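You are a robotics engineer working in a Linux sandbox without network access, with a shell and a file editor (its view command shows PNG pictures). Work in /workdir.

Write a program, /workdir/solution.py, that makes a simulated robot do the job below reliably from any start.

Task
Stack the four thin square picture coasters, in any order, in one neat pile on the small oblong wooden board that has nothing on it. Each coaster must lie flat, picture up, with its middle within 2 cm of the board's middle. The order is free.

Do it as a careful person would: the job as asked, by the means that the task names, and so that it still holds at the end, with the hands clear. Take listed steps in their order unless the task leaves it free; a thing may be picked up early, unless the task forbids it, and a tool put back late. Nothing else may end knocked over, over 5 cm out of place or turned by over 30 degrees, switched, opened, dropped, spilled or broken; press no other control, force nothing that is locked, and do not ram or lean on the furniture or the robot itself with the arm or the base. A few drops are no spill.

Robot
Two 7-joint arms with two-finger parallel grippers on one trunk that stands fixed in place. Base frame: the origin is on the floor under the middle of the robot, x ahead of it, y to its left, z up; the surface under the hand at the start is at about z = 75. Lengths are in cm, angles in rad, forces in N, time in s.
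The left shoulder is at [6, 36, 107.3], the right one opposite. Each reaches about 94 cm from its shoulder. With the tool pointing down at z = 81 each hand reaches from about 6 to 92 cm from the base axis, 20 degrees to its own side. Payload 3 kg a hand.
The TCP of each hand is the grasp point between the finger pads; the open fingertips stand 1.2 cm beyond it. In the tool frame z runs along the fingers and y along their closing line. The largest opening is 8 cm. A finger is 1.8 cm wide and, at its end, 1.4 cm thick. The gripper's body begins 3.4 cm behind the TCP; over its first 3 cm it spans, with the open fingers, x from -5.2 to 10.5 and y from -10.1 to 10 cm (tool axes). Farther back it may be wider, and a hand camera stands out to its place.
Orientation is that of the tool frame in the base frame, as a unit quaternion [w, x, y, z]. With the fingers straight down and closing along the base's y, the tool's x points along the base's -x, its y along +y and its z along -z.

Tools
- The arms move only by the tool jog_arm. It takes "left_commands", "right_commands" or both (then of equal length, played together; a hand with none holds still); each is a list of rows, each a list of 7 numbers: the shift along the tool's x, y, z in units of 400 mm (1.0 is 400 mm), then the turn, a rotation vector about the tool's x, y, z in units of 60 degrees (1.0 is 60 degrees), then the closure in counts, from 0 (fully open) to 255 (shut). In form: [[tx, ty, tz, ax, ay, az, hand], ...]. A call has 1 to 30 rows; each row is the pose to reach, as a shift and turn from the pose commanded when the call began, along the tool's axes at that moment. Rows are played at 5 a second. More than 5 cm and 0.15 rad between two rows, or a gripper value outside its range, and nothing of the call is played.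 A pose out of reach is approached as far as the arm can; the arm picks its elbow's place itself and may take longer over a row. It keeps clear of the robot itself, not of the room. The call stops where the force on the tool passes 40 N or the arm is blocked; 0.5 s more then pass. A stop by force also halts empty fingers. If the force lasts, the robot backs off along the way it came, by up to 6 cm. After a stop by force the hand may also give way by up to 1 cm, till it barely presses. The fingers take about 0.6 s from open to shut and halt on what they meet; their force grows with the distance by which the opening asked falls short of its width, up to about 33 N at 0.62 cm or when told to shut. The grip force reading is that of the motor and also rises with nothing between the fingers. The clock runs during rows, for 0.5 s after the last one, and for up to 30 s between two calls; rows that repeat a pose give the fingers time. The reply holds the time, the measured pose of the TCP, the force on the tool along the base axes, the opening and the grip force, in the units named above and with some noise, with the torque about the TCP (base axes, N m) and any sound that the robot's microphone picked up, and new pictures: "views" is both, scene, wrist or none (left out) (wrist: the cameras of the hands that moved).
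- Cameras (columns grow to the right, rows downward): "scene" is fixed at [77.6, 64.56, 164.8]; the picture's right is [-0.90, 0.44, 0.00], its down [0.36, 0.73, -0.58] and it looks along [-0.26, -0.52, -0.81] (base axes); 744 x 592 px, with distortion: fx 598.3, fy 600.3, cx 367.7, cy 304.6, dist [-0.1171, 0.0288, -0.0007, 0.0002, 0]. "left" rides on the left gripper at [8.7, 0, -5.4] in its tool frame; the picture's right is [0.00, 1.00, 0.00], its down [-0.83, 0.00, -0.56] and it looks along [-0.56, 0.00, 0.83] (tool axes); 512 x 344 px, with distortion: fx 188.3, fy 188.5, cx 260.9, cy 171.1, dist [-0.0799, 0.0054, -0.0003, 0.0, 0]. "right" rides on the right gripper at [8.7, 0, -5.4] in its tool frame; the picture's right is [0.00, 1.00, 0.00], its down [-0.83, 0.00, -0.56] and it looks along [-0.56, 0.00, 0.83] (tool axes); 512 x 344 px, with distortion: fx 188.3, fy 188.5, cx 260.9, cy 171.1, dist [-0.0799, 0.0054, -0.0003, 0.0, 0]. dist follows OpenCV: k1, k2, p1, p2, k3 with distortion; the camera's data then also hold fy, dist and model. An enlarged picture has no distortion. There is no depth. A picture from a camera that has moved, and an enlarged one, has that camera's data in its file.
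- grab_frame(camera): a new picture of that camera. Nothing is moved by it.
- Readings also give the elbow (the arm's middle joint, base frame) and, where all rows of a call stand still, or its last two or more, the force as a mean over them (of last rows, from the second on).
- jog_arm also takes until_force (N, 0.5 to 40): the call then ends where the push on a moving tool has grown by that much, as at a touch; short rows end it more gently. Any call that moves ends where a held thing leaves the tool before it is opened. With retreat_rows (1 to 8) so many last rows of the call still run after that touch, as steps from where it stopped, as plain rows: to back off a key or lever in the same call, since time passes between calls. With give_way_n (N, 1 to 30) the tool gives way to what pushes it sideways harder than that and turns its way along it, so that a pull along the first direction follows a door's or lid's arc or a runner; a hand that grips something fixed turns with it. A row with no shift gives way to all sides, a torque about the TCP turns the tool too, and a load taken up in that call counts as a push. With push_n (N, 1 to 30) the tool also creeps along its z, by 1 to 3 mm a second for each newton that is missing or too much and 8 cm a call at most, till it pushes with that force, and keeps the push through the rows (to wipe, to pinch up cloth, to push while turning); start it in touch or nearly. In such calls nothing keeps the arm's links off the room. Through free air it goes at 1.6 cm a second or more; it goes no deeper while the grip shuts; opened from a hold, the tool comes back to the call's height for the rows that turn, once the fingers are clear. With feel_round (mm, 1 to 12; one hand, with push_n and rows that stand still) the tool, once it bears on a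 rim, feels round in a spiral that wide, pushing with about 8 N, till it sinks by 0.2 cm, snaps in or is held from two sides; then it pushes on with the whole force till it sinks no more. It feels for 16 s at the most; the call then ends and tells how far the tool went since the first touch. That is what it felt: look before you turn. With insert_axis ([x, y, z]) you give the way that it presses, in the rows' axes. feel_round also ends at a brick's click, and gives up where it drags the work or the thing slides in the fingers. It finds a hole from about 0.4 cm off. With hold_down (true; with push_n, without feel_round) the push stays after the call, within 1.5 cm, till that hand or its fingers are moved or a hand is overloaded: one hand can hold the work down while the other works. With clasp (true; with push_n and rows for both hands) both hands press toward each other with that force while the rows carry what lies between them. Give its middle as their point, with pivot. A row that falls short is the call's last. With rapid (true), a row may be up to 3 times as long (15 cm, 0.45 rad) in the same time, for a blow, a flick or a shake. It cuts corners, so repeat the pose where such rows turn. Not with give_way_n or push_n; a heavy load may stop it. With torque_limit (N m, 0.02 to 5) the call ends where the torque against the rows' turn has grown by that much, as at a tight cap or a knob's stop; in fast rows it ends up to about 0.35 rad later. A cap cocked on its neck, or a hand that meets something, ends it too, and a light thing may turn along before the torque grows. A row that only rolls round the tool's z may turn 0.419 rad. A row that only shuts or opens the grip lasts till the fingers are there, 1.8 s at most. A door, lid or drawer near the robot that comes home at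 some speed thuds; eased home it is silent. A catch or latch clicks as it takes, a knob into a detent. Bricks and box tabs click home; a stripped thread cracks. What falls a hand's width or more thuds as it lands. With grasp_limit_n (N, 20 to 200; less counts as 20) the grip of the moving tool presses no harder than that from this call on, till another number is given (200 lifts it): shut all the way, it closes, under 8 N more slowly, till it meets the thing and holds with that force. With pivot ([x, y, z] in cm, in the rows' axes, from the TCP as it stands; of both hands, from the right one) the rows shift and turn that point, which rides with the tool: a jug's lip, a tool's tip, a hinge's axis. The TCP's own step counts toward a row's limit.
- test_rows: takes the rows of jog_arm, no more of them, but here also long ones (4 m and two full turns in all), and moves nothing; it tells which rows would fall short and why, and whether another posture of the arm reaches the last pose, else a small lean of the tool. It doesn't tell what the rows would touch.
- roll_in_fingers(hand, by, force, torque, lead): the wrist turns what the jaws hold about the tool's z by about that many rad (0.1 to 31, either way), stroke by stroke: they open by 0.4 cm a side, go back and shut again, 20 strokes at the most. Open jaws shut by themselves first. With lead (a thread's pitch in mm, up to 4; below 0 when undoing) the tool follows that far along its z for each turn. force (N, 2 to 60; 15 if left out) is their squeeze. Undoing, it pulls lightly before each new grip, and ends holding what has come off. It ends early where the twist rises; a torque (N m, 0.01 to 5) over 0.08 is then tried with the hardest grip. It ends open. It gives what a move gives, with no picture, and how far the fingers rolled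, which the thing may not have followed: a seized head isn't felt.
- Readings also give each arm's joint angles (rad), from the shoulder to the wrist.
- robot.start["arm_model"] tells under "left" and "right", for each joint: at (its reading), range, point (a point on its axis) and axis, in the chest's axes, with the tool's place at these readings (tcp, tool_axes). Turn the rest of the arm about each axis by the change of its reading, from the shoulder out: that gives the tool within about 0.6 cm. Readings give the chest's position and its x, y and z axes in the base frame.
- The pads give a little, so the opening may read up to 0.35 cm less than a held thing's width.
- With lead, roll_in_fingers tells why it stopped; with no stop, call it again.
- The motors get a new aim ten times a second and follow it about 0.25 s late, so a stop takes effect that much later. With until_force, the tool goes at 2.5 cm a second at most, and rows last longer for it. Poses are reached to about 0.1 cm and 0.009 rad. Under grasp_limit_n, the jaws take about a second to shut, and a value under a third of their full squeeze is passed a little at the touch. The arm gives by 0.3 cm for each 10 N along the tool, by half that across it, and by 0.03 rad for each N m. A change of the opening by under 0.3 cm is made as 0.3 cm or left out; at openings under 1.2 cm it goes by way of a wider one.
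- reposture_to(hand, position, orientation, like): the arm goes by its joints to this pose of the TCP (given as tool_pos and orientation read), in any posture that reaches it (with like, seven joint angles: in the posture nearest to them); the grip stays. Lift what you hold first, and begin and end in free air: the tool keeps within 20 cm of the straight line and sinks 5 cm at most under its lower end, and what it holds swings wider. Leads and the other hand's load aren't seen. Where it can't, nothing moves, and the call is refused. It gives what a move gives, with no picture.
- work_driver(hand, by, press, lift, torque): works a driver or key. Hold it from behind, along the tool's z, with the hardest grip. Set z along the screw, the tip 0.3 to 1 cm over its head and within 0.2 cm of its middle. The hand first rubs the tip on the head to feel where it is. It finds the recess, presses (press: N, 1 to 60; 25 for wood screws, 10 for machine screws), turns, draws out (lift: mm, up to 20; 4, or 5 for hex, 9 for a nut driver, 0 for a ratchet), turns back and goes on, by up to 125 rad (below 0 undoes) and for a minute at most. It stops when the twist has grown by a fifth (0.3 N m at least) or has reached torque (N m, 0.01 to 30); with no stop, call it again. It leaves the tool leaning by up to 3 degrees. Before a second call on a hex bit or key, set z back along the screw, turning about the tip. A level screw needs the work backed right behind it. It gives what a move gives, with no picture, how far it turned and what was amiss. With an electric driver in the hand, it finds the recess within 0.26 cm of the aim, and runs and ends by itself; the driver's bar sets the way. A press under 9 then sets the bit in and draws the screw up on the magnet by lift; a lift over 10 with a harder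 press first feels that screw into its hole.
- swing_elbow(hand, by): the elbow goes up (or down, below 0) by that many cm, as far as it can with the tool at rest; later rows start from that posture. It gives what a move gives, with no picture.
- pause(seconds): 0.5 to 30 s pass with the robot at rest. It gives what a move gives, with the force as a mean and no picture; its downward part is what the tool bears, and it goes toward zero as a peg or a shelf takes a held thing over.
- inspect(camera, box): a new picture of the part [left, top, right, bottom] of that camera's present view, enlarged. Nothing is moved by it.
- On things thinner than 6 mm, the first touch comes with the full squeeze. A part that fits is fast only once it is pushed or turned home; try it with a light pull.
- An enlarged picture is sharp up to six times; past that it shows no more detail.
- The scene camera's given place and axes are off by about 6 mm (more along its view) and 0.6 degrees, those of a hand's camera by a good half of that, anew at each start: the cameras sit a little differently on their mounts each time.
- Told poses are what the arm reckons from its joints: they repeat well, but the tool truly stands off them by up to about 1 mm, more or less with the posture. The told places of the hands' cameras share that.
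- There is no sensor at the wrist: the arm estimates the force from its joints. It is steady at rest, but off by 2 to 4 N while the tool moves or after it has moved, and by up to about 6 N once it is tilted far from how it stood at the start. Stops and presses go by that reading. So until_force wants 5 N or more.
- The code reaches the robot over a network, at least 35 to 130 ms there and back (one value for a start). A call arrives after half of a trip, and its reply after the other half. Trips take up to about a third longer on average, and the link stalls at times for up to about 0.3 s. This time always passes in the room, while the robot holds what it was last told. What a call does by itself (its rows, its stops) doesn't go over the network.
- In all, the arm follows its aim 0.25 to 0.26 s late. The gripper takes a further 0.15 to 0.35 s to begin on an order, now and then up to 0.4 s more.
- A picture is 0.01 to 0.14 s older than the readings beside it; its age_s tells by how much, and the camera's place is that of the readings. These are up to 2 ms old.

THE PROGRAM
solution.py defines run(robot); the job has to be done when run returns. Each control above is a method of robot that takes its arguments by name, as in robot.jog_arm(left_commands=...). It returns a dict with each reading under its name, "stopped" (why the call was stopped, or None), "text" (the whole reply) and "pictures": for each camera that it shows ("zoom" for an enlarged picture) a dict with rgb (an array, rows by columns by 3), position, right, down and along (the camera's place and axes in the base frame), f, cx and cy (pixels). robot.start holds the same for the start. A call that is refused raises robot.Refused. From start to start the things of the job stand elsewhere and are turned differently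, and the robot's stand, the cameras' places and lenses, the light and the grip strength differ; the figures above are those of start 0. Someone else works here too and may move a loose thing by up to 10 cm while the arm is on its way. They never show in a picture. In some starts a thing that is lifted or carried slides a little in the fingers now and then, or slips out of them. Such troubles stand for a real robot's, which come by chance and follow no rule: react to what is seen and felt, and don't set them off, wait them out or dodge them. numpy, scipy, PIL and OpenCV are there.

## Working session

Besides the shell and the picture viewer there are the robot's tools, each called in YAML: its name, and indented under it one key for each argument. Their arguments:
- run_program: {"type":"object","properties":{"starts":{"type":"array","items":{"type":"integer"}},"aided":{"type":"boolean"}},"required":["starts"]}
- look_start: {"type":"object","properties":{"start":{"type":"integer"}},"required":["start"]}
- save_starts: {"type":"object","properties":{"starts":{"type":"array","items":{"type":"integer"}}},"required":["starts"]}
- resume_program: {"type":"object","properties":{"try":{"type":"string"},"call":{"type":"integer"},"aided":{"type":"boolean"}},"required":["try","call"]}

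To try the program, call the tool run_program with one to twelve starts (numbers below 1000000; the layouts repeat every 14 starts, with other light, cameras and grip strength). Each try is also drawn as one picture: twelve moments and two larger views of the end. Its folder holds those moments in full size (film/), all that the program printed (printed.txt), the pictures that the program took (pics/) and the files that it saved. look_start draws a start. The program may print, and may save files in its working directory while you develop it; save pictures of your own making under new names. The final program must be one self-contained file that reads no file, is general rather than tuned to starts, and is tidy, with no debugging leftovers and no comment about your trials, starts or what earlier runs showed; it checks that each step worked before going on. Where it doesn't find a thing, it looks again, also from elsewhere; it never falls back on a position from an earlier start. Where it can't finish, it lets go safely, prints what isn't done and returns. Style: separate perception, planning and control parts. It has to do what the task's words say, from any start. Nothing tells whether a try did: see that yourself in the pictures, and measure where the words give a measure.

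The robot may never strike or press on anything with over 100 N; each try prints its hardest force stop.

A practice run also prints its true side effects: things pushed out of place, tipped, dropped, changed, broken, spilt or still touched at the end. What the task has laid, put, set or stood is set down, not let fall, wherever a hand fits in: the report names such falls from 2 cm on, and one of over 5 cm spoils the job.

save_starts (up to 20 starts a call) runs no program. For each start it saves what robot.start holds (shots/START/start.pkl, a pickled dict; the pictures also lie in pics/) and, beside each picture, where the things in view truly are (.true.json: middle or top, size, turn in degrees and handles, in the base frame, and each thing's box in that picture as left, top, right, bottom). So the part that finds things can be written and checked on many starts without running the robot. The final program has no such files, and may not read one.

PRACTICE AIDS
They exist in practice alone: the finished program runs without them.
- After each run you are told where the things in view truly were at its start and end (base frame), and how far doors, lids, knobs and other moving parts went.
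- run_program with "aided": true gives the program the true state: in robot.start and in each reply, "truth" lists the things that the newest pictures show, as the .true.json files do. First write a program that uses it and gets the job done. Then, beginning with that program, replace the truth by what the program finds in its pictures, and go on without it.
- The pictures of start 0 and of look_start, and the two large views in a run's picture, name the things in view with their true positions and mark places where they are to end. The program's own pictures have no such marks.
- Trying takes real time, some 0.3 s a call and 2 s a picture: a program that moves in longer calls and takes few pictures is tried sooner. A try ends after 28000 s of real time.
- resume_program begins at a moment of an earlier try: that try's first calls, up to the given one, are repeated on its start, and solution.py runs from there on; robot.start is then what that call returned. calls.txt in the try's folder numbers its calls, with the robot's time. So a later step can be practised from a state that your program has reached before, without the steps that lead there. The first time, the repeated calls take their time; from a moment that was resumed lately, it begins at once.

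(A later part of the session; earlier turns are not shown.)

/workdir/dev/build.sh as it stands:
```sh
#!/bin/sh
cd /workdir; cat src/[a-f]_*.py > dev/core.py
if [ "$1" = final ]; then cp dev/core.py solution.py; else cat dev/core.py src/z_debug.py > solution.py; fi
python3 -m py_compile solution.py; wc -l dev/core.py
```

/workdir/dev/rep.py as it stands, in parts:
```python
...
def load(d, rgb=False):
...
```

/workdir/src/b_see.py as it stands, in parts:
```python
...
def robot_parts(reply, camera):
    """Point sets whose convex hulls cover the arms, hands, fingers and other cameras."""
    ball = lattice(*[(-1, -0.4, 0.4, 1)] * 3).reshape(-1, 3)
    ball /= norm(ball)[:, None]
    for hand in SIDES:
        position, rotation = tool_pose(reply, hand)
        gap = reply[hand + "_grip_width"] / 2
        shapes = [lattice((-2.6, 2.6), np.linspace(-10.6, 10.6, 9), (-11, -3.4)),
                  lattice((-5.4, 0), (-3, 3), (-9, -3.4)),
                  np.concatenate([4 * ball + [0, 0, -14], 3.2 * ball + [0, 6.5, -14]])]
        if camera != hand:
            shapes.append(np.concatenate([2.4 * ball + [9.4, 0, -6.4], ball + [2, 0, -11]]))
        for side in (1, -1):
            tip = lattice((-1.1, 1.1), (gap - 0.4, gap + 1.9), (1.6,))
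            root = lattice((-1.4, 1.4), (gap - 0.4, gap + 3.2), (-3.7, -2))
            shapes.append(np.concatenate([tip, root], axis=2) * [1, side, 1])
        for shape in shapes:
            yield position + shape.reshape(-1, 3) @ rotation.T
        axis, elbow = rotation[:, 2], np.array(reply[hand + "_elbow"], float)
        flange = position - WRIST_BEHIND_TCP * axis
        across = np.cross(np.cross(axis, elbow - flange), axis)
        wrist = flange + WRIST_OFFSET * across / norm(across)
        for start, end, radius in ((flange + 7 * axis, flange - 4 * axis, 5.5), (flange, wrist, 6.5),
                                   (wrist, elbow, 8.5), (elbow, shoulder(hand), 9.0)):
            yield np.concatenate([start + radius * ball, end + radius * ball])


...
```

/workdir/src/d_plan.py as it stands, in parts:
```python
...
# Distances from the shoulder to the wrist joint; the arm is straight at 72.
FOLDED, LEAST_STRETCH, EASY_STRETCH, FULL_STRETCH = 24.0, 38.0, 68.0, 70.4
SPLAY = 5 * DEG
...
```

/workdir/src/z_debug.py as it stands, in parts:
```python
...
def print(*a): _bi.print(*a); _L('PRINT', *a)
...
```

View /workdir/my/m.png

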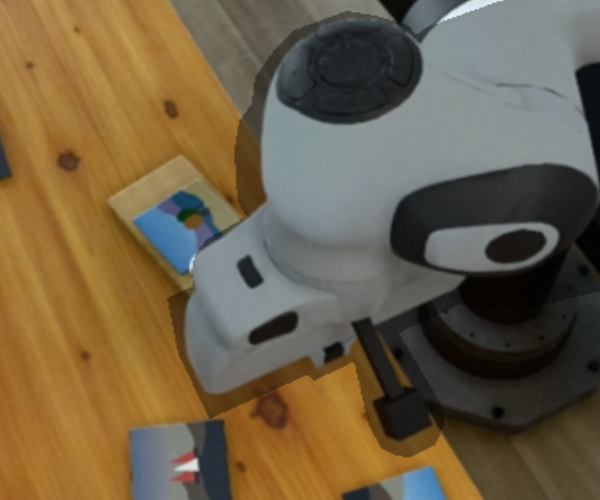

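run_program:
  starts: [56,57,59,60]
  aided: true

```text
start 56: the program ran to its end; ended at 208 s after 72 calls; force stops 0; side effects: none; picture: runs/014_start56/film.png
truly, at the start (base frame, cm): coaster middle [56.4, -13.5, 75.2], turned -118.0 degrees; fruit board middle [59.2, 4.7, 75.6], turned -77.0 degrees; coaster middle [54.8, 44.6, 75.2], turned 81.0 degrees; coaster middle [79.6, -17.5, 75.2], turned -94.0 degrees; coaster middle [71.5, 29.9, 75.2], turned -109.0 degrees; table sponge middle [78.5, -37.0, 76.7]; lid middle [92.0, -34.0, 84.9], turned -100.0 degrees; damson jam jar middle [92.0, -34.0, 80.1], turned -100.0 degrees
truly, at the end (base frame, cm): coaster middle [59.2, 4.7, 76.4], turned -77.0 degrees; fruit board middle [59.2, 4.7, 75.6], turned -77.0 degrees; coaster middle [59.2, 4.7, 77.4], turned 104.0 degrees; coaster middle [59.3, 4.7, 77.9], turned -77.0 degrees; coaster middle [59.3, 4.7, 76.9], turned -76.0 degrees; table sponge middle [78.5, -37.0, 76.7]; lid middle [92.0, -34.0, 84.9], turned -100.0 degrees; apple middle [82.2, 54.5, 78.9], turned 132.0 degrees; orange middle [88.3, 47.1, 79.2], turned 134.0 degrees; cream jug middle [82.6, -57.2, 81.0], turned 150.0 degrees; damson jam jar middle [92.0, -34.0, 80.1], turned -100.0 degrees; speckled bowl middle [88.2, 52.5, 79.1], turned 90.0 degrees; clementine middle [92.9, 52.0, 78.2], turned 129.0 degrees; shell dish middle [94.0, -46.0, 76.5], turned 90.0 degrees
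4 of 4 coasters are stacked on the board.

start 57: the program ran to its end; ended at 247 s after 86 calls; force stops 0; side effects: none; picture: runs/014_start57/film.png
truly, at the start (base frame, cm): coaster middle [48.0, -16.4, 75.2], turned 69.0 degrees; fruit board middle [82.4, -5.8, 75.6], turned -11.0 degrees; coaster middle [56.1, 20.5, 75.2], turned 168.0 degrees; coaster middle [80.2, -24.7, 75.2], turned -20.0 degrees; coaster middle [53.9, -1.4, 75.2], turned 86.0 degrees; orange middle [78.3, 37.1, 79.2], turned 134.0 degrees; lid middle [82.0, -44.0, 84.9], turned -100.0 degrees; table sponge middle [68.5, -47.0, 76.7]; apple middle [72.2, 44.5, 78.9], turned 132.0 degrees; damson jam jar middle [82.0, -44.0, 80.1], turned -100.0 degrees; speckled bowl middle [78.2, 42.5, 79.1], turned 90.0 degrees; clementine middle [82.9, 42.0, 78.2], turned 129.0 degrees; lemon middle [82.8, 48.6, 78.5], turned 124.0 degrees; shell dish middle [84.0, -56.0, 76.5], turned 90.0 degrees; walnut middle [96.2, -42.6, 76.3], turned -17.0 degrees; walnut middle [97.6, -48.0, 76.3], turned -67.0 degrees
truly, at the end (base frame, cm): coaster middle [82.5, -5.9, 77.4], turned 78.0 degrees; fruit board middle [82.4, -5.8, 75.6], turned -11.0 degrees; coaster middle [82.5, -5.9, 76.9], turned 167.0 degrees; coaster middle [82.6, -6.0, 77.9], turned -13.0 degrees; coaster middle [82.8, -6.0, 76.4], turned 78.0 degrees; apple middle [72.2, 44.5, 78.9], turned 132.0 degrees; lid middle [82.0, -44.0, 84.9], turned -100.0 degrees; table sponge middle [68.5, -47.0, 76.7]; orange middle [78.3, 37.1, 79.2], turned 134.0 degrees; speckled bowl middle [78.2, 42.5, 79.1], turned 90.0 degrees; damson jam jar middle [82.0, -44.0, 80.1], turned -100.0 degrees; clementine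 middle [82.9, 42.0, 78.2], turned 129.0 degrees; lemon middle [82.8, 48.6, 78.5], turned 124.0 degrees; shell dish middle [84.0, -56.0, 76.5], turned 90.0 degrees
4 of 4 coasters are stacked on the board.

start 59: the program ran to its end; ended at 202 s after 70 calls; force stops 0; side effects: none; picture: runs/014_start59/film.png
truly, at the start (base frame, cm): coaster middle [61.0, -36.3, 75.2], turned -68.0 degrees; fruit board middle [57.9, 7.4, 75.6], turned 20.0 degrees; coaster middle [61.6, 45.1, 75.2], turned -71.0 degrees; coaster middle [62.4, -9.4, 75.2], turned 21.0 degrees; coaster middle [78.5, 6.1, 75.2], turned -4.0 degrees; table sponge middle [78.5, -37.0, 76.7]; orange middle [88.3, 47.1, 79.2], turned 134.0 degrees; apple middle [82.2, 54.5, 78.9], turned 132.0 degrees; lid middle [92.0, -34.0, 84.9], turned -100.0 degrees; speckled bowl middle [88.2, 52.5, 79.1], turned 90.0 degrees
truly, at the end (base frame, cm): coaster middle [57.8, 7.2, 77.4], turned -70.0 degrees; fruit board middle [57.9, 7.4, 75.6], turned 20.0 degrees; coaster middle [57.9, 7.3, 77.9], turned -70.0 degrees; coaster middle [57.7, 7.2, 76.4], turned 20.0 degrees; coaster middle [57.8, 7.2, 76.9], turned 20.0 degrees; table sponge middle [78.5, -37.0, 76.7]; lid middle [92.0, -34.0, 84.9], turned -100.0 degrees; apple middle [82.2, 54.5, 78.9], turned 132.0 degrees; orange middle [88.3, 47.1, 79.2], turned 134.0 degrees; cream jug middle [82.6, -57.2, 81.0], turned 150.0 degrees; damson jam jar middle [92.0, -34.0, 80.1], turned -100.0 degrees; speckled bowl middle [88.2, 52.5, 79.1], turned 90.0 degrees; clementine middle [92.9, 52.0, 78.2], turned 129.0 degrees; shell dish middle [94.0, -46.0, 76.5], turned 90.0 degrees
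4 of 4 coasters are stacked on the board.

start 60: the program ran to its end; ended at 308 s after 105 calls; force stops 3, the hardest at 40 N; side effects: none; picture: runs/014_start60/film.png
truly, at the start (base frame, cm): coaster middle [45.4, -10.9, 75.2], turned -1.0 degrees; fruit board middle [79.6, -6.6, 75.6], turned -169.0 degrees; coaster middle [40.8, 27.0, 75.2], turned -98.0 degrees; coaster middle [60.9, -26.0, 75.2], turned -177.0 degrees; coaster middle [46.4, 1.6, 75.2], turned -100.0 degrees; orange middle [73.3, 42.1, 79.2], turned 134.0 degrees; lid middle [77.0, -39.0, 84.9], turned -100.0 degrees; apple middle [67.2, 49.5, 78.9], turned 132.0 degrees; speckled bowl middle [73.2, 47.5, 79.1], turned 90.0 degrees; table sponge middle [63.5, -42.0, 76.7]; damson jam jar middle [77.0, -39.0, 80.1], turned -100.0 degrees; clementine middle [77.9, 47.0, 78.2], turned 129.0 degrees; lemon middle [77.8, 53.6, 78.5], turned 124.0 degrees; shell dish middle [79.0, -51.0, 76.5], turned 90.0 degrees; walnut middle [91.2, -37.6, 76.3], turned -17.0 degrees
truly, at the end (base frame, cm): coaster middle [79.9, -6.5, 76.9], turned 11.0 degrees; fruit board middle [79.6, -6.6, 75.6], turned -169.0 degrees; coaster middle [79.9, -6.5, 77.9], turned -78.0 degrees; coaster middle [79.9, -6.6, 77.4], turned -169.0 degrees; coaster middle [79.8, -6.5, 76.4], turned -78.0 degrees; lid middle [77.0, -39.0, 84.9], turned -100.0 degrees; table sponge middle [63.5, -42.0, 76.7]; orange middle [73.3, 42.1, 79.2], turned 134.0 degrees; apple middle [67.2, 49.5, 78.9], turned 132.0 degrees; damson jam jar middle [77.0, -39.0, 80.1], turned -100.0 degrees; speckled bowl middle [73.2, 47.5, 79.1], turned 90.0 degrees; clementine middle [77.9, 47.0, 78.2], turned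 129.0 degrees; lemon middle [77.8, 53.6, 78.5], turned 124.0 degrees; cream jug middle [67.6, -62.2, 81.0], turned 150.0 degrees; shell dish middle [79.0, -51.0, 76.5], turned 90.0 degrees; walnut middle [91.2, -37.6, 76.3], turned -17.0 degrees
Setback: a move ended early: stopped in row 6 (left hand): the force on the tool passed its limit at 40 N (the readings are from after the stop); the commanded pose is now the measured one
Setback: a move ended early: stopped in row 7 (left hand): the force on the tool passed its limit at 40 N (the readings are from after the stop); the commanded pose is now the measured one
Setback: a move ended early: stopped in row 5 (left hand): the force on the tool passed its limit at 40 N (the readings are from after the stop); the commanded pose is now the measured one
4 of 4 coasters are stacked on the board.
```

```bash
cd /workdir && sed -i 's/3.2 \* ball + \[0, 6.5, -14\]/3.6 * ball + [0, 7, -14]/' src/b_see.py; grep -v -e find_slabs -e TRUTH runs/014_start60/log.txt | cut -c1-230 | head -90
```

```text
[  0   0.0] SURVEY 
[  6  26.0]   track_board 10 views -> 0.00 S([79.7  -6.59] 11 z75.00 s0.95)
[  6  26.0]   update 10 views -> None board S([79.7  -6.59] 11 z75.00 s0.95) loose [S([ 45.38 -11.  ] -1 z75.00 s0.99) S([ 60.94 -26.13] 3 z75.00 s0.90) S([40.93 26.89] -7 z75.00 s0.88) S([46.47  1.48] -10 z75.00 s0.87)] pile []
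[  7  26.0] SLIDE S([46.47  1.48] -10 z75.00 s0.87) Push(right [ 2.17  0.   -0.  ] spot [0. 0.] shift [6. 2.])
[  8  38.8]   track_coaster 1 views S([46.47  1.48] -10 z75.00 s0.87) -> 0.18 
[  9  40.4]   track_coaster 1 views S([46.31  1.55] -10 z75.00 s0.87) -> 0.02 
[ 11  48.8]   track_coaster 1 views S([52.32  3.57] -10 z75.00 s0.87) -> 0.71 
[ 13  54.2] NOTE test_rows None ['left hand would fall short: row 12 (row 12: the arm would meet the other arm; short by 1.2 cm and 0.017 rad; another posture of the arm reaches the last pose)']
[ 14  54.2] SLIDE S([51.9   2.99] -18 z75.00 s0.87) Push(right [64.5  0.  -0. ] spot [0. 0.] shift [2. 2.])
[ 15  60.4]   track_coaster 1 views S([51.9   2.99] -18 z75.00 s0.87) -> 0.19 
[ 16  61.9]   track_coaster 1 views S([52.04  2.86] -18 z75.00 s0.87) -> 0.13 
[ 18  68.9]   track_coaster 1 views S([53.9   4.87] -19 z75.00 s0.87) -> 0.64 
[ 20  73.5] STACK S([53.44  4.42] -15 z75.00 s0.87) Clasp([53.44  4.42] -15 lean 15 back 3.4)
[ 21  78.3]   track_coaster 2 views S([53.44  4.42] -15 z75.00 s0.87) -> 0.08 
[ 22  79.9]   track_coaster 2 views S([53.49  4.48] -15 z75.00 s0.87) -> 0.17 
[ 25  83.7]   feel_table 75.00 -> None lag [-0.02  0.01  0.2 ] [-0.    0.    0.24]
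[ 26  86.1]   close 75.00 -> None lag [0.15 0.35 0.  ] [ 0.03 -0.35 -0.06]
[ 28  94.4]   carry S([79.7  -6.59] 11 z76.20 s0.00) 77.70 -> None lag [ 0.02  0.29 -0.14] [ 0.15 -0.35  0.02]
[ 28  94.4]   track_board 3 views -> 0.00 S([79.7  -6.59] 11 z75.00 s0.95)
[ 30  99.2]   track_board 2 views -> 0.00 S([79.7  -6.59] 11 z75.00 s0.95)
[ 31 103.4]   track_board 3 views -> 0.00 S([79.7  -6.59] 11 z75.00 s0.95)
[ 31 103.4]   update 3 views -> None board S([79.7  -6.59] 11 z75.00 s0.95) loose [S([ 45.44 -11.01] -0 z75.00 s0.97) S([41.05 26.92] -8 z75.00 s0.90) S([ 61.01 -26.2 ] 2 z75.00 s0.80)] pile [S([80.07 -6.54] 12 z76.20 s0.93)]
[ 32 103.4] SLIDE S([ 45.44 -11.01] -0 z75.00 s0.97) Push(right [38.8  0.  -0. ] spot [0. 0.] shift [8. 7.])
[ 33 108.9]   track_coaster 1 views S([ 45.44 -11.01] -0 z75.00 s0.97) -> 0.15 
[ 34 110.4]   track_coaster 1 views S([ 45.29 -11.02] -1 z75.00 s0.97) -> 0.02 
[ 36 119.9]   track_coaster 1 views S([53.27 -4.03] -0 z75.00 s0.97) -> 0.24 
[ 39 126.0] STACK S([53.24 -4.26] -3 z75.00 s0.97) Clasp([53.24 -4.26] -3 lean 15 back 3.4)
[ 40 131.0]   track_coaster 2 views S([53.24 -4.26] -3 z75.00 s0.97) -> 0.10 
[ 41 132.6]   track_coaster 2 views S([53.34 -4.23] -3 z75.00 s0.97) -> 0.10 
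[ 44 136.4]   feel_table 75.00 -> None lag [ 0.04 -0.    0.18] [0.01 0.01 0.24]
[ 45 138.8]   close 75.00 -> None lag [ 0.07  0.37 -0.04] [ 0.09 -0.31 -0.01]
[ 47 146.7]   carry S([79.7  -6.59] 11 z76.70 s0.00) 78.20 -> None lag [ 0.06  0.29 -0.05] [ 0.13 -0.38 -0.05]
[ 47 146.7]   track_board 3 views -> 0.00 S([79.7  -6.59] 11 z75.00 s0.95)
[ 49 151.5]   track_board 2 views -> 0.00 S([79.7  -6.59] 11 z75.00 s0.95)
[ 50 155.7]   track_board 3 views -> 0.00 S([79.7  -6.59] 11 z75.00 s0.95)
[ 50 155.7]   update 3 views -> None board S([79.7  -6.59] 11 z75.00 s0.95) loose [S([41.04 26.94] -8 z75.00 s0.91) S([ 60.98 -26.19] 2 z75.00 s0.83)] pile [S([80.07 -6.54] 12 z76.20 s0.93) S([79.93 -6.58] 11 z76.70 s0.93)]
[ 51 155.7] SLIDE S([ 60.98 -26.19] 2 z75.00 s0.83) Drag(right [ 90. -20.   0.] spot [0. 0.] shift [-2. 10.])
[ 52 160.9]   track_coaster 1 views S([ 60.98 -26.19] 2 z75.00 s0.83) -> 0.09 
[ 53 162.3]   track_coaster 1 views S([ 60.9  -26.19] 3 z75.00 s0.83) -> 0.09 
[ 56 177.0]   track_coaster 1 views S([ 58.95 -16.12] 2 z75.00 s0.83) -> 0.15 
[ 58 180.1] STACK S([ 59.1  -16.09] 2 z75.00 s0.83) Clasp([ 59.1  -16.09] 2 lean 15 back 3.4)
[ 59 185.5]   track_coaster 2 views S([ 59.1  -16.09] 2 z75.00 s0.83) -> 0.00 
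[ 60 187.1]   track_coaster 2 views S([ 59.1  -16.09] 2 z75.00 s0.83) -> 0.15 
[ 63 190.8]   feel_table 75.00 -> None lag [0.02 0.01 0.21] [-0.01  0.02  0.24]
[ 64 193.2]   close 75.00 -> None lag [ 0.11  0.33 -0.01] [ 0.09 -0.31 -0.02]
[ 65 199.6]   carry S([79.7  -6.59] 11 z77.20 s0.00) 78.70 -> None lag [ 0.03  0.31 -0.05] [ 0.09 -0.34 -0.06]
[ 65 199.6]   track_board 3 views -> 0.00 S([79.7  -6.59] 11 z75.00 s0.95)
[ 67 204.4]   track_board 2 views -> 0.00 S([79.7  -6.59] 11 z75.00 s0.95)
[ 68 208.6]   track_board 3 views -> 0.00 S([79.7  -6.59] 11 z75.00 s0.95)
[ 68 208.6]   update 3 views -> None board S([79.7  -6.59] 11 z75.00 s0.95) loose [S([41.04 26.93] -8 z75.00 s0.89)] pile [S([80.07 -6.54] 12 z76.20 s0.93) S([79.93 -6.58] 11 z76.70 s0.93) S([79.98 -6.67] 11 z77.20 s0.95)]
[ 69 208.6] SLIDE S([41.04 26.93] -8 z75.00 s0.89) Drag(left [-90.  20.   0.] spot [-1.65  0.24] shift [12.8 -9.6])
[ 70 213.5]   track_coaster 1 views S([41.04 26.93] -8 z75.00 s0.89) -> 0.28 
[ 71 215.0]   track_coaster 1 views S([40.8  27.06] -7 z75.00 s0.89) -> 0.10 
[ 73 219.3] NOTE jog_arm stopped in row 6 (left hand): the force on the tool passed its limit at 40 N (the readings are from after the stop); the commanded pose is now the measured one ['stopped in row 6 (left hand): the force on 
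[ 73 219.3]   slide raised a move ended early: stopped in row 6 (left hand): the force on the tool passed its limit at 40 N (the readings are from after the stop); the commanded pose is now the measured one 
[ 73 219.3] PRINT Setback: a move ended early: stopped in row 6 (left hand): the force on the tool passed its limit at 40 N (the readings are from after the stop); the commanded pose is now the measured one
[ 74 223.1]   track_board 3 views -> 0.00 S([79.7  -6.59] 11 z75.00 s0.95)
[ 74 223.1]   update 3 views -> None board S([79.7  -6.59] 11 z75.00 s0.95) loose [S([41.38 26.72] -7 z75.00 s0.87)] pile [S([80.07 -6.54] 12 z76.20 s0.93) S([79.93 -6.58] 11 z76.70 s0.93) S([79.99 -6.67] 11 z77.20 s0.91)]
[ 75 223.1] SLIDE S([41.38 26.72] -7 z75.00 s0.87) Drag(left [-90.  20.   0.] spot [-1.65  0.22] shift [13.18 -9.06])
[ 76 228.2]   track_coaster 1 views S([41.38 26.72] -7 z75.00 s0.87) -> 0.23 
[ 77 229.8]   track_coaster 1 views S([41.16 26.79] -7 z75.00 s0.87) -> 0.06 
[ 79 234.2] NOTE jog_arm stopped in row 7 (left hand): the force on the tool passed its limit at 40 N (the readings are from after the stop); the commanded pose is now the measured one ['stopped in row 7 (left hand): the force on 
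[ 79 234.2]   slide raised a move ended early: stopped in row 7 (left hand): the force on the tool passed its limit at 40 N (the readings are from after the stop); the commanded pose is now the measured one 
[ 79 234.2] PRINT Setback: a move ended early: stopped in row 7 (left hand): the force on the tool passed its limit at 40 N (the readings are from after the stop); the commanded pose is now the measured one
[ 80 237.9]   track_board 3 views -> 0.00 S([79.7  -6.59] 11 z75.00 s0.95)
[ 80 237.9]   update 3 views -> None board S([79.7  -6.59] 11 z75.00 s0.95) loose [S([41.85 26.41] -7 z75.00 s0.89)] pile [S([80.07 -6.54] 12 z76.20 s0.93) S([79.93 -6.58] 11 z76.70 s0.93) S([80.   -6.67] 11 z77.20 s0.94)]
[ 81 237.9] SLIDE S([41.85 26.41] -7 z75.00 s0.89) Drag(left [-60.    17.32  10.  ] spot [-1.65  0.2 ] shift [13.57 -8.48])
[ 82 242.8]   track_coaster 1 views S([41.85 26.41] -7 z75.00 s0.89) -> 0.17 
[ 83 244.4]   track_coaster 1 views S([41.68 26.45] -7 z75.00 s0.89) -> 0.02 
[ 85 248.4] NOTE jog_arm stopped in row 5 (left hand): the force on the tool passed its limit at 40 N (the readings are from after the stop); the commanded pose is now the measured one ['stopped in row 5 (left hand): the force on 
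[ 85 248.4]   slide raised a move ended early: stopped in row 5 (left hand): the force on the tool passed its limit at 40 N (the readings are from after the stop); the commanded pose is now the measured one 
[ 85 248.4] PRINT Setback: a move ended early: stopped in row 5 (left hand): the force on the tool passed its limit at 40 N (the readings are from after the stop); the commanded pose is now the measured one
[ 86 252.4]   track_board 3 views -> 0.00 S([79.7  -6.59] 11 z75.00 s0.95)
[ 86 252.4]   update 3 views -> None board S([79.7  -6.59] 11 z75.00 s0.95) loose [S([42.16 26.28] -7 z75.00 s0.92)] pile [S([80.07 -6.54] 12 z76.20 s0.93) S([79.93 -6.58] 11 z76.70 s0.93) S([80.   -6.67] 11 z77.20 s0.93)]
[ 87 252.4] SLIDE S([42.16 26.28] -7 z75.00 s0.92) Push(left [-26.89   0.    -0.  ] spot [0. 0.] shift [ 15. -12.])
[ 88 258.2]   track_coaster 1 views S([42.16 26.28] -7 z75.00 s0.92) -> 0.12 
[ 89 260.0]   track_coaster 1 views S([42.04 26.24] -7 z75.00 s0.92) -> 0.04 
[ 92 273.1]   track_coaster 1 views S([57.02 14.28] -7 z75.00 s0.92) -> 0.91 
[ 94 277.4] STACK S([57.16 15.17] 13 z75.00 s0.92) Clasp([57.16 15.17] 13 lean 15 back 3.4)
[ 95 282.6]   track_coaster 2 views S([57.16 15.17] 13 z75.00 s0.92) -> 0.02 
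[ 96 284.2]   track_coaster 2 views S([57.16 15.16] 12 z75.00 s0.92) -> 0.16 
[ 99 287.9]   feel_table 75.00 -> None lag [-0.01  0.    0.19] [-0.03 -0.06  0.25]
[100 290.4]   close 75.00 -> None lag [-0.01  0.29 -0.08] [ 0.19 -0.37 -0.11]
[102 299.3]   carry S([79.7  -6.59] 11 z77.70 s0.00) 79.20 -> None lag [ 0.1   0.31 -0.01] [ 0.16 -0.39 -0.  ]
[102 299.3]   track_board 3 views -> 0.00 S([79.7  -6.59] 11 z75.00 s0.95)
[104 304.0]   track_board 2 views -> 0.00 S([79.7  -6.59] 11 z75.00 s0.95)
[105 308.3]   track_board 3 views -> 0.00 S([79.7  -6.59] 11 z75.00 s0.95)
[105 308.3]   update 3 views -> None board S([79.7  -6.59] 11 z75.00 s0.95) loose [] pile [S([80.07 -6.54] 12 z76.20 s0.93) S([79.93 -6.58] 11 z76.70 s0.93) S([80.   -6.67] 11 z77.20 s0.93) S([80.11 -6.52] 12 z77.70 s0.92)]
[105 308.3] PRINT 4 of 4 coasters are stacked on the board.
[105 308.3] real 766 s, cpu 23 s
```

```bash
cd /workdir && cat dev/t4.py; python3 -c "
import pickle
s=pickle.load(open('shots/0/start.pkl','rb')); print([j['range'] for j in s['arm_model']['left']['joints']] if 'joints' in s['arm_model']['left'] else s['arm_model']['left'])"; grep -h -e SLIDE runs/014_start{56,57,59}/log.txt | cut -c1-200; grep -h TRUTH runs/014_start57/log.txt | cut -c1-220 | head -24
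```

```text
import sys,time,pickle,os; sys.path.insert(0,'dev')
from core import *
from fake import *
np.set_printoptions(precision=1,suppress=True,linewidth=200)
def worlds(): return pickle.load(open('dev/worlds.pkl','rb'))
def simulate(w,P=print):
    aims=dict(REST)
    for it in range(30):
        if not w.loose: return True
        t0=time.time(); target=pile_target(w)
        got=next(next_steps(w,aims),None)
        if not got: P('  STUCK',target is not None,[c.centre for c in w.loose]); return False
        c,s=got
        if isinstance(s,Clasp):
            P('  clasp',c.centre,round(s.yaw/DEG),'lean',round(s.lean/DEG),s.back); w.loose.remove(c); w.pile.append(target); aims=dict(REST); continue
        P('  push' if s.opening else '  DRAG',c.centre,s.hand[0],yaw_and_tilt(s.hand,s.rotation)/DEG,'shift',s.shift,'%.1fs'%(time.time()-t0))
        c.centre=c.centre+s.shift*0.98; aims=dict(REST); aims.update(s.poses(c.centre,86))
    return False
if __name__=='__main__':
    for k,w in sorted(worlds().items()):
        print('L',k,w.board.centre,w.missing); simulate(w)
{'at': [0.03054, -0.11362, 0.06807, 2.47208, 0.01187, 0.78313, 0.09006], 'range': [[-2.86234, 2.86234], [-1.72788, 1.72788], [-2.86234, 2.86234], [0.10472, 3.03687], [-2.86234, 2.86234], [-0.57596, 3.12414], [-3.64774, 2.07694]], 'point': [[6.0, 36.0, 0.0], [6.0, 36.0, 0.0], [2.42, 36.11, 31.4], [10.57, 35.3, 32.33], [43.36, 32.24, 10.93], [43.36, 32.24, 10.93], [52.13, 31.44, 0.23]], 'axis': [[0.0, 0.0, -1.0], [0.0305, 0.9995, 0.0], [0.1134, -0.0035, -0.9935], [0.0979, 0.9952, 0.0077], [-0.7025, 0.0636, 0.7089], [0.0896, 0.996, -0.0007], [0.0002, 0.0007, 1.0]], 'slides': [False, False, False, False, False, False, False], 'tcp': [52.13, 31.44, -9.77], 'tool_axes': [[-1.0, -0.0004, 0.0002], [-0.0004, 1.0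, -0.0007], [-0.0002, -0.0007, -1.0]]}
[ 18  56.7] SLIDE S([71.53 29.9 ] -19 z75.00 s0.82) Drag(left [-90.  20.   0.] spot [0. 0.] shift [-8. -5.])
[ 36 107.2] SLIDE S([54.68 44.6 ] -9 z75.00 s0.86) Push(left [-99.46   0.    -0.  ] spot [0. 0.] shift [  0. -19.])
[ 55 156.8] SLIDE S([ 79.81 -17.59] -3 z75.00 s0.68) Drag(right [135.   -14.14 -14.14] spot [0. 0.] shift [-7.  5.])
[ 19  62.5] SLIDE S([55.92 20.28] -14 z75.00 s0.82) Push(left [-76.5   0.   -0. ] spot [0. 0.] shift [ 2. -5.])
[ 37 111.3] SLIDE S([ 48.04 -16.52] -20 z75.00 s0.98) Push(right [67.62  0.   -0.  ] spot [0. 0.] shift [9. 9.])
[ 43 128.5] SLIDE S([53.98 -6.65] -22 z75.00 s0.98) Push(right [67.62  0.   -0.  ] spot [0. 0.] shift [2. 2.])
[ 51 145.4] SLIDE S([55.22 -4.51] -22 z75.00 s0.98) Push(left [-22.38   0.    -0.  ] spot [0. 0.] shift [ 2. -2.])
[ 69 193.0] SLIDE S([ 80.39 -24.65] -19 z75.00 s0.83) Drag(right [120.   -17.32 -10.  ] spot [0. 0.] shift [-10.   5.])
[ 29  85.6] SLIDE S([ 61.11 -36.57] 22 z75.00 s0.98) Push(right [111.6   0.   -0. ] spot [0. 0.] shift [ 0. 11.])
[ 47 134.4] SLIDE S([61.78 45.11] 19 z75.00 s0.81) Drag(left [-90.  20.   0.] spot [-0.55  1.57] shift [ -0.8  -15.98])
[ 54 160.0] SLIDE S([60.88 28.42] 19 z75.00 s0.81) Push(left [-71.57   0.    -0.  ] spot [0. 0.] shift [ 0. -3.])
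[  1   3.7]   TRUTH c[48.0, -16.4, 75.2] y-21 t0 f[82.4, -5.8, 75.6] y-11 t0 c[56.1, 20.5, 75.2] y-12 t0 c[80.2, -24.7, 75.2] y-20 t0 c[53.9, -1.4, 75.2] y-4 t0
[  2  10.5]   TRUTH c[48.0, -16.4, 75.2] y-21 t0 f[82.4, -5.8, 75.6] y-11 t0 c[56.1, 20.5, 75.2] y-12 t0 c[80.2, -24.7, 75.2] y-20 t0 c[53.9, -1.4, 75.2] y-4 t0
[  3  13.1]   TRUTH c[48.0, -16.4, 75.2] y-21 t0 f[82.4, -5.8, 75.6] y-11 t0 c[56.1, 20.5, 75.2] y-12 t0 c[80.2, -24.7, 75.2] y-20 t0 c[53.9, -1.4, 75.2] y-4 t0
[  4  18.6]   TRUTH c[48.0, -16.4, 75.2] y-21 t0 f[82.4, -5.8, 75.6] y-11 t0 c[56.1, 20.5, 75.2] y-12 t0 c[80.2, -24.7, 75.2] y-20 t0 c[53.9, -1.4, 75.2] y-4 t0
[  5  22.8]   TRUTH c[48.0, -16.4, 75.2] y-21 t0 f[82.4, -5.8, 75.6] y-11 t0 c[56.1, 20.5, 75.2] y-12 t0 c[80.2, -24.7, 75.2] y-20 t0 c[53.9, -1.4, 75.2] y-4 t0
[  6  27.4]   TRUTH c[48.0, -16.4, 75.2] y-21 t0 f[82.4, -5.8, 75.6] y-11 t0 c[56.1, 20.5, 75.2] y-12 t0 c[80.2, -24.7, 75.2] y-20 t0 c[53.9, -1.4, 75.2] y-4 t0
[  7  27.4]   TRUTH c[48.0, -16.4, 75.2] y-21 t0 f[82.4, -5.8, 75.6] y-11 t0 c[56.1, 20.5, 75.2] y-12 t0 c[80.2, -24.7, 75.2] y-20 t0 c[53.9, -1.4, 75.2] y-4 t0
[  8  37.6]   TRUTH c[48.0, -16.4, 75.2] y-21 t0 f[82.4, -5.8, 75.6] y-11 t0 c[56.1, 20.5, 75.2] y-12 t0 c[80.2, -24.7, 75.2] y-20 t0 c[53.9, -1.4, 75.2] y-4 t0
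[  9  39.3]   TRUTH c[48.0, -16.4, 75.2] y-21 t0 f[82.4, -5.8, 75.6] y-11 t0 c[56.1, 20.5, 75.2] y-12 t0 c[80.2, -24.7, 75.2] y-20 t0 c[53.9, -1.4, 75.2] y-4 t0
[ 10  39.3]   TRUTH c[48.0, -16.4, 75.2] y-21 t0 f[82.4, -5.8, 75.6] y-11 t0 c[56.1, 20.5, 75.2] y-12 t0 c[80.2, -24.7, 75.2] y-20 t0 c[53.9, -1.4, 75.2] y-4 t0
[ 11  40.6]   TRUTH c[48.0, -16.4, 75.2] y-21 t0 f[82.4, -5.8, 75.6] y-11 t0 c[56.1, 20.5, 75.2] y-12 t0 c[80.2, -24.7, 75.2] y-20 t0 c[53.9, -1.4, 75.2] y-4 t0
[ 12  43.0]   TRUTH c[48.0, -16.4, 75.2] y-21 t0 f[82.4, -5.8, 75.6] y-11 t0 c[56.1, 20.5, 75.2] y-12 t0 c[80.2, -24.7, 75.2] y-20 t0 c[53.9, -1.4, 75.2] y-4 t0
[ 13  45.5]   TRUTH c[48.0, -16.4, 75.2] y-21 t0 f[82.4, -5.8, 75.6] y-11 t0 c[56.1, 20.5, 75.2] y-12 t0 c[80.2, -24.7, 75.2] y-20 t0 c[54.0, -1.5, 75.2] y-4 t0
[ 14  52.1]   TRUTH c[48.0, -16.4, 75.2] y-21 t0 f[82.4, -5.8, 75.6] y-11 t0 c[56.1, 20.5, 75.2] y-12 t0 c[80.2, -24.7, 75.2] y-20 t0 c[81.3, -5.7, 77.6] y-11 t3
[ 15  53.5]   TRUTH c[48.0, -16.4, 75.2] y-21 t0 f[82.4, -5.8, 75.6] y-11 t0 c[80.2, -24.7, 75.2] y-20 t0 c[82.9, -5.9, 77.6] y-12 t3
[ 16  55.2]   TRUTH c[48.0, -16.4, 75.2] y-21 t0 f[82.4, -5.8, 75.6] y-11 t0 c[80.2, -24.7, 75.2] y-20 t0 c[82.9, -5.9, 76.5] y-12 t0
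[ 17  58.3]   TRUTH c[48.0, -16.4, 75.2] y-21 t0 f[82.4, -5.8, 75.6] y-11 t0 c[56.1, 20.5, 75.2] y-12 t0 c[80.2, -24.7, 75.2] y-20 t0 c[82.8, -6.0, 76.4] y-12 t0
[ 18  62.5]   TRUTH c[48.0, -16.4, 75.2] y-21 t0 f[82.4, -5.8, 75.6] y-11 t0 c[56.1, 20.5, 75.2] y-12 t0 c[80.2, -24.7, 75.2] y-20 t0 c[82.8, -6.0, 76.4] y-12 t0
[ 19  62.5]   TRUTH c[48.0, -16.4, 75.2] y-21 t0 f[82.4, -5.8, 75.6] y-11 t0 c[56.1, 20.5, 75.2] y-12 t0 c[80.2, -24.7, 75.2] y-20 t0 c[82.8, -6.0, 76.4] y-12 t0
[ 20  67.5]   TRUTH c[48.0, -16.4, 75.2] y-21 t0 f[82.4, -5.8, 75.6] y-11 t0 c[56.1, 20.5, 75.2] y-12 t0 c[80.2, -24.7, 75.2] y-20 t0 c[82.8, -6.0, 76.4] y-12 t0
[ 21  69.0]   TRUTH c[48.0, -16.4, 75.2] y-21 t0 f[82.4, -5.8, 75.6] y-11 t0 c[56.1, 20.5, 75.2] y-12 t0 c[80.2, -24.7, 75.2] y-20 t0 c[82.8, -6.0, 76.4] y-12 t0
[ 22  72.1]   TRUTH c[48.0, -16.4, 75.2] y-21 t0 f[82.4, -5.8, 75.6] y-11 t0 c[56.1, 20.5, 75.2] y-12 t0 c[80.2, -24.7, 75.2] y-20 t0 c[82.8, -6.0, 76.4] y-12 t0
[ 23  77.0]   TRUTH c[48.0, -16.4, 75.2] y-21 t0 f[82.4, -5.8, 75.6] y-11 t0 c[57.7, 15.7, 75.2] y-16 t0 c[80.2, -24.7, 75.2] y-20 t0 c[82.8, -6.0, 76.4] y-12 t0
[ 24  80.1]   TRUTH c[48.0, -16.4, 75.2] y-21 t0 f[82.4, -5.8, 75.6] y-11 t0 c[57.7, 15.7, 75.2] y-16 t0 c[80.2, -24.7, 75.2] y-20 t0 c[82.8, -6.0, 76.4] y-12 t0
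```

```bash
cd /workdir && sed -i 's/FULL_STRETCH = 24.0, 38.0/FULL_STRETCH = 21.5, 38.0/' src/d_plan.py && sh dev/build.sh && python3 dev/t4.py | grep -v -e '  clasp' -e '  push'
```

```text
1236 dev/core.py
L 0 [59.2  4.6] 0
  DRAG [ 79.8 -17.6] r [135.  -14.1 -14.1] shift [-7.  5.] 1.7s
  DRAG [71.6 29.8] l [-75.   29.    7.8] shift [-8. -5.] 1.4s
L 1 [82.4 -5.9] 0
  DRAG [ 80.2 -24.6] r [120.  -17.3 -10. ] shift [-10.   5.] 1.3s
L 3 [57.8  7.3] 0
  DRAG [61.7 45. ] l [-90.  20.   0.] shift [  0. -16.] 1.1s
L 4 [79.6 -6.7] 0
  DRAG [ 61.  -26.3] r [ 90. -20.   0.] shift [-2.  9.] 1.3s
L 5 [59.3 -1.4] 0
  DRAG [ 86.6 -17.7] r [150. -15. -26.] shift [-15.8   2.5] 1.4s
  DRAG [87.2  6.1] l [-195.    -7.8  -29. ] shift [-14.3   7.2] 1.1s
L 6 [52.  2.] 0
  DRAG [88.2 20.2] l [-180.    0.  -30.] shift [-11.7 -11. ] 1.5s
  DRAG [ 63.5 -41.3] r [135.  -14.1 -14.1] shift [-7.  9.] 1.2s
L 8 [83.7  3.7] 0
L 9 [85.   0.1] 0
  DRAG [ 83.6 -28.1] r [150.  -10.  -17.3] shift [-10.3  12.2] 1.3s
  DRAG [ 60.7 -43.6] r [150.  -10.  -17.3] shift [-3.5 15.6] 1.0s
L 10 [52.6 12.9] 0
  DRAG [79.8 12.9] l [-150.    10.   -17.3] shift [-8. -9.] 1.9s
  DRAG [ 80.2 -14.9] r [165.   -5.2 -19.3] shift [-3. 10.] 1.4s
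L 11 [59.2 11.2] 0
  DRAG [91.3 29.2] l [-165.     7.8  -29. ] shift [ -7.3 -14.2] 1.4s
  DRAG [84.1 15.3] l [-165.     7.8  -29. ] shift [ -6.8 -14.5] 1.4s
L 12 [65.8 -0.4] 0
L 13 [71.1 11.9] 0
  DRAG [ 63.1 -28.7] r [ 90. -20.   0.] shift [0. 3.] 2.1s
  DRAG [ 65.5 -42. ] r [105.  -19.3  -5.2] shift [-2.9 15.7] 1.8s
  DRAG [89.4 32.8] l [-150.   15.  -26.] shift [-15.5  -3.9] 1.2s
```

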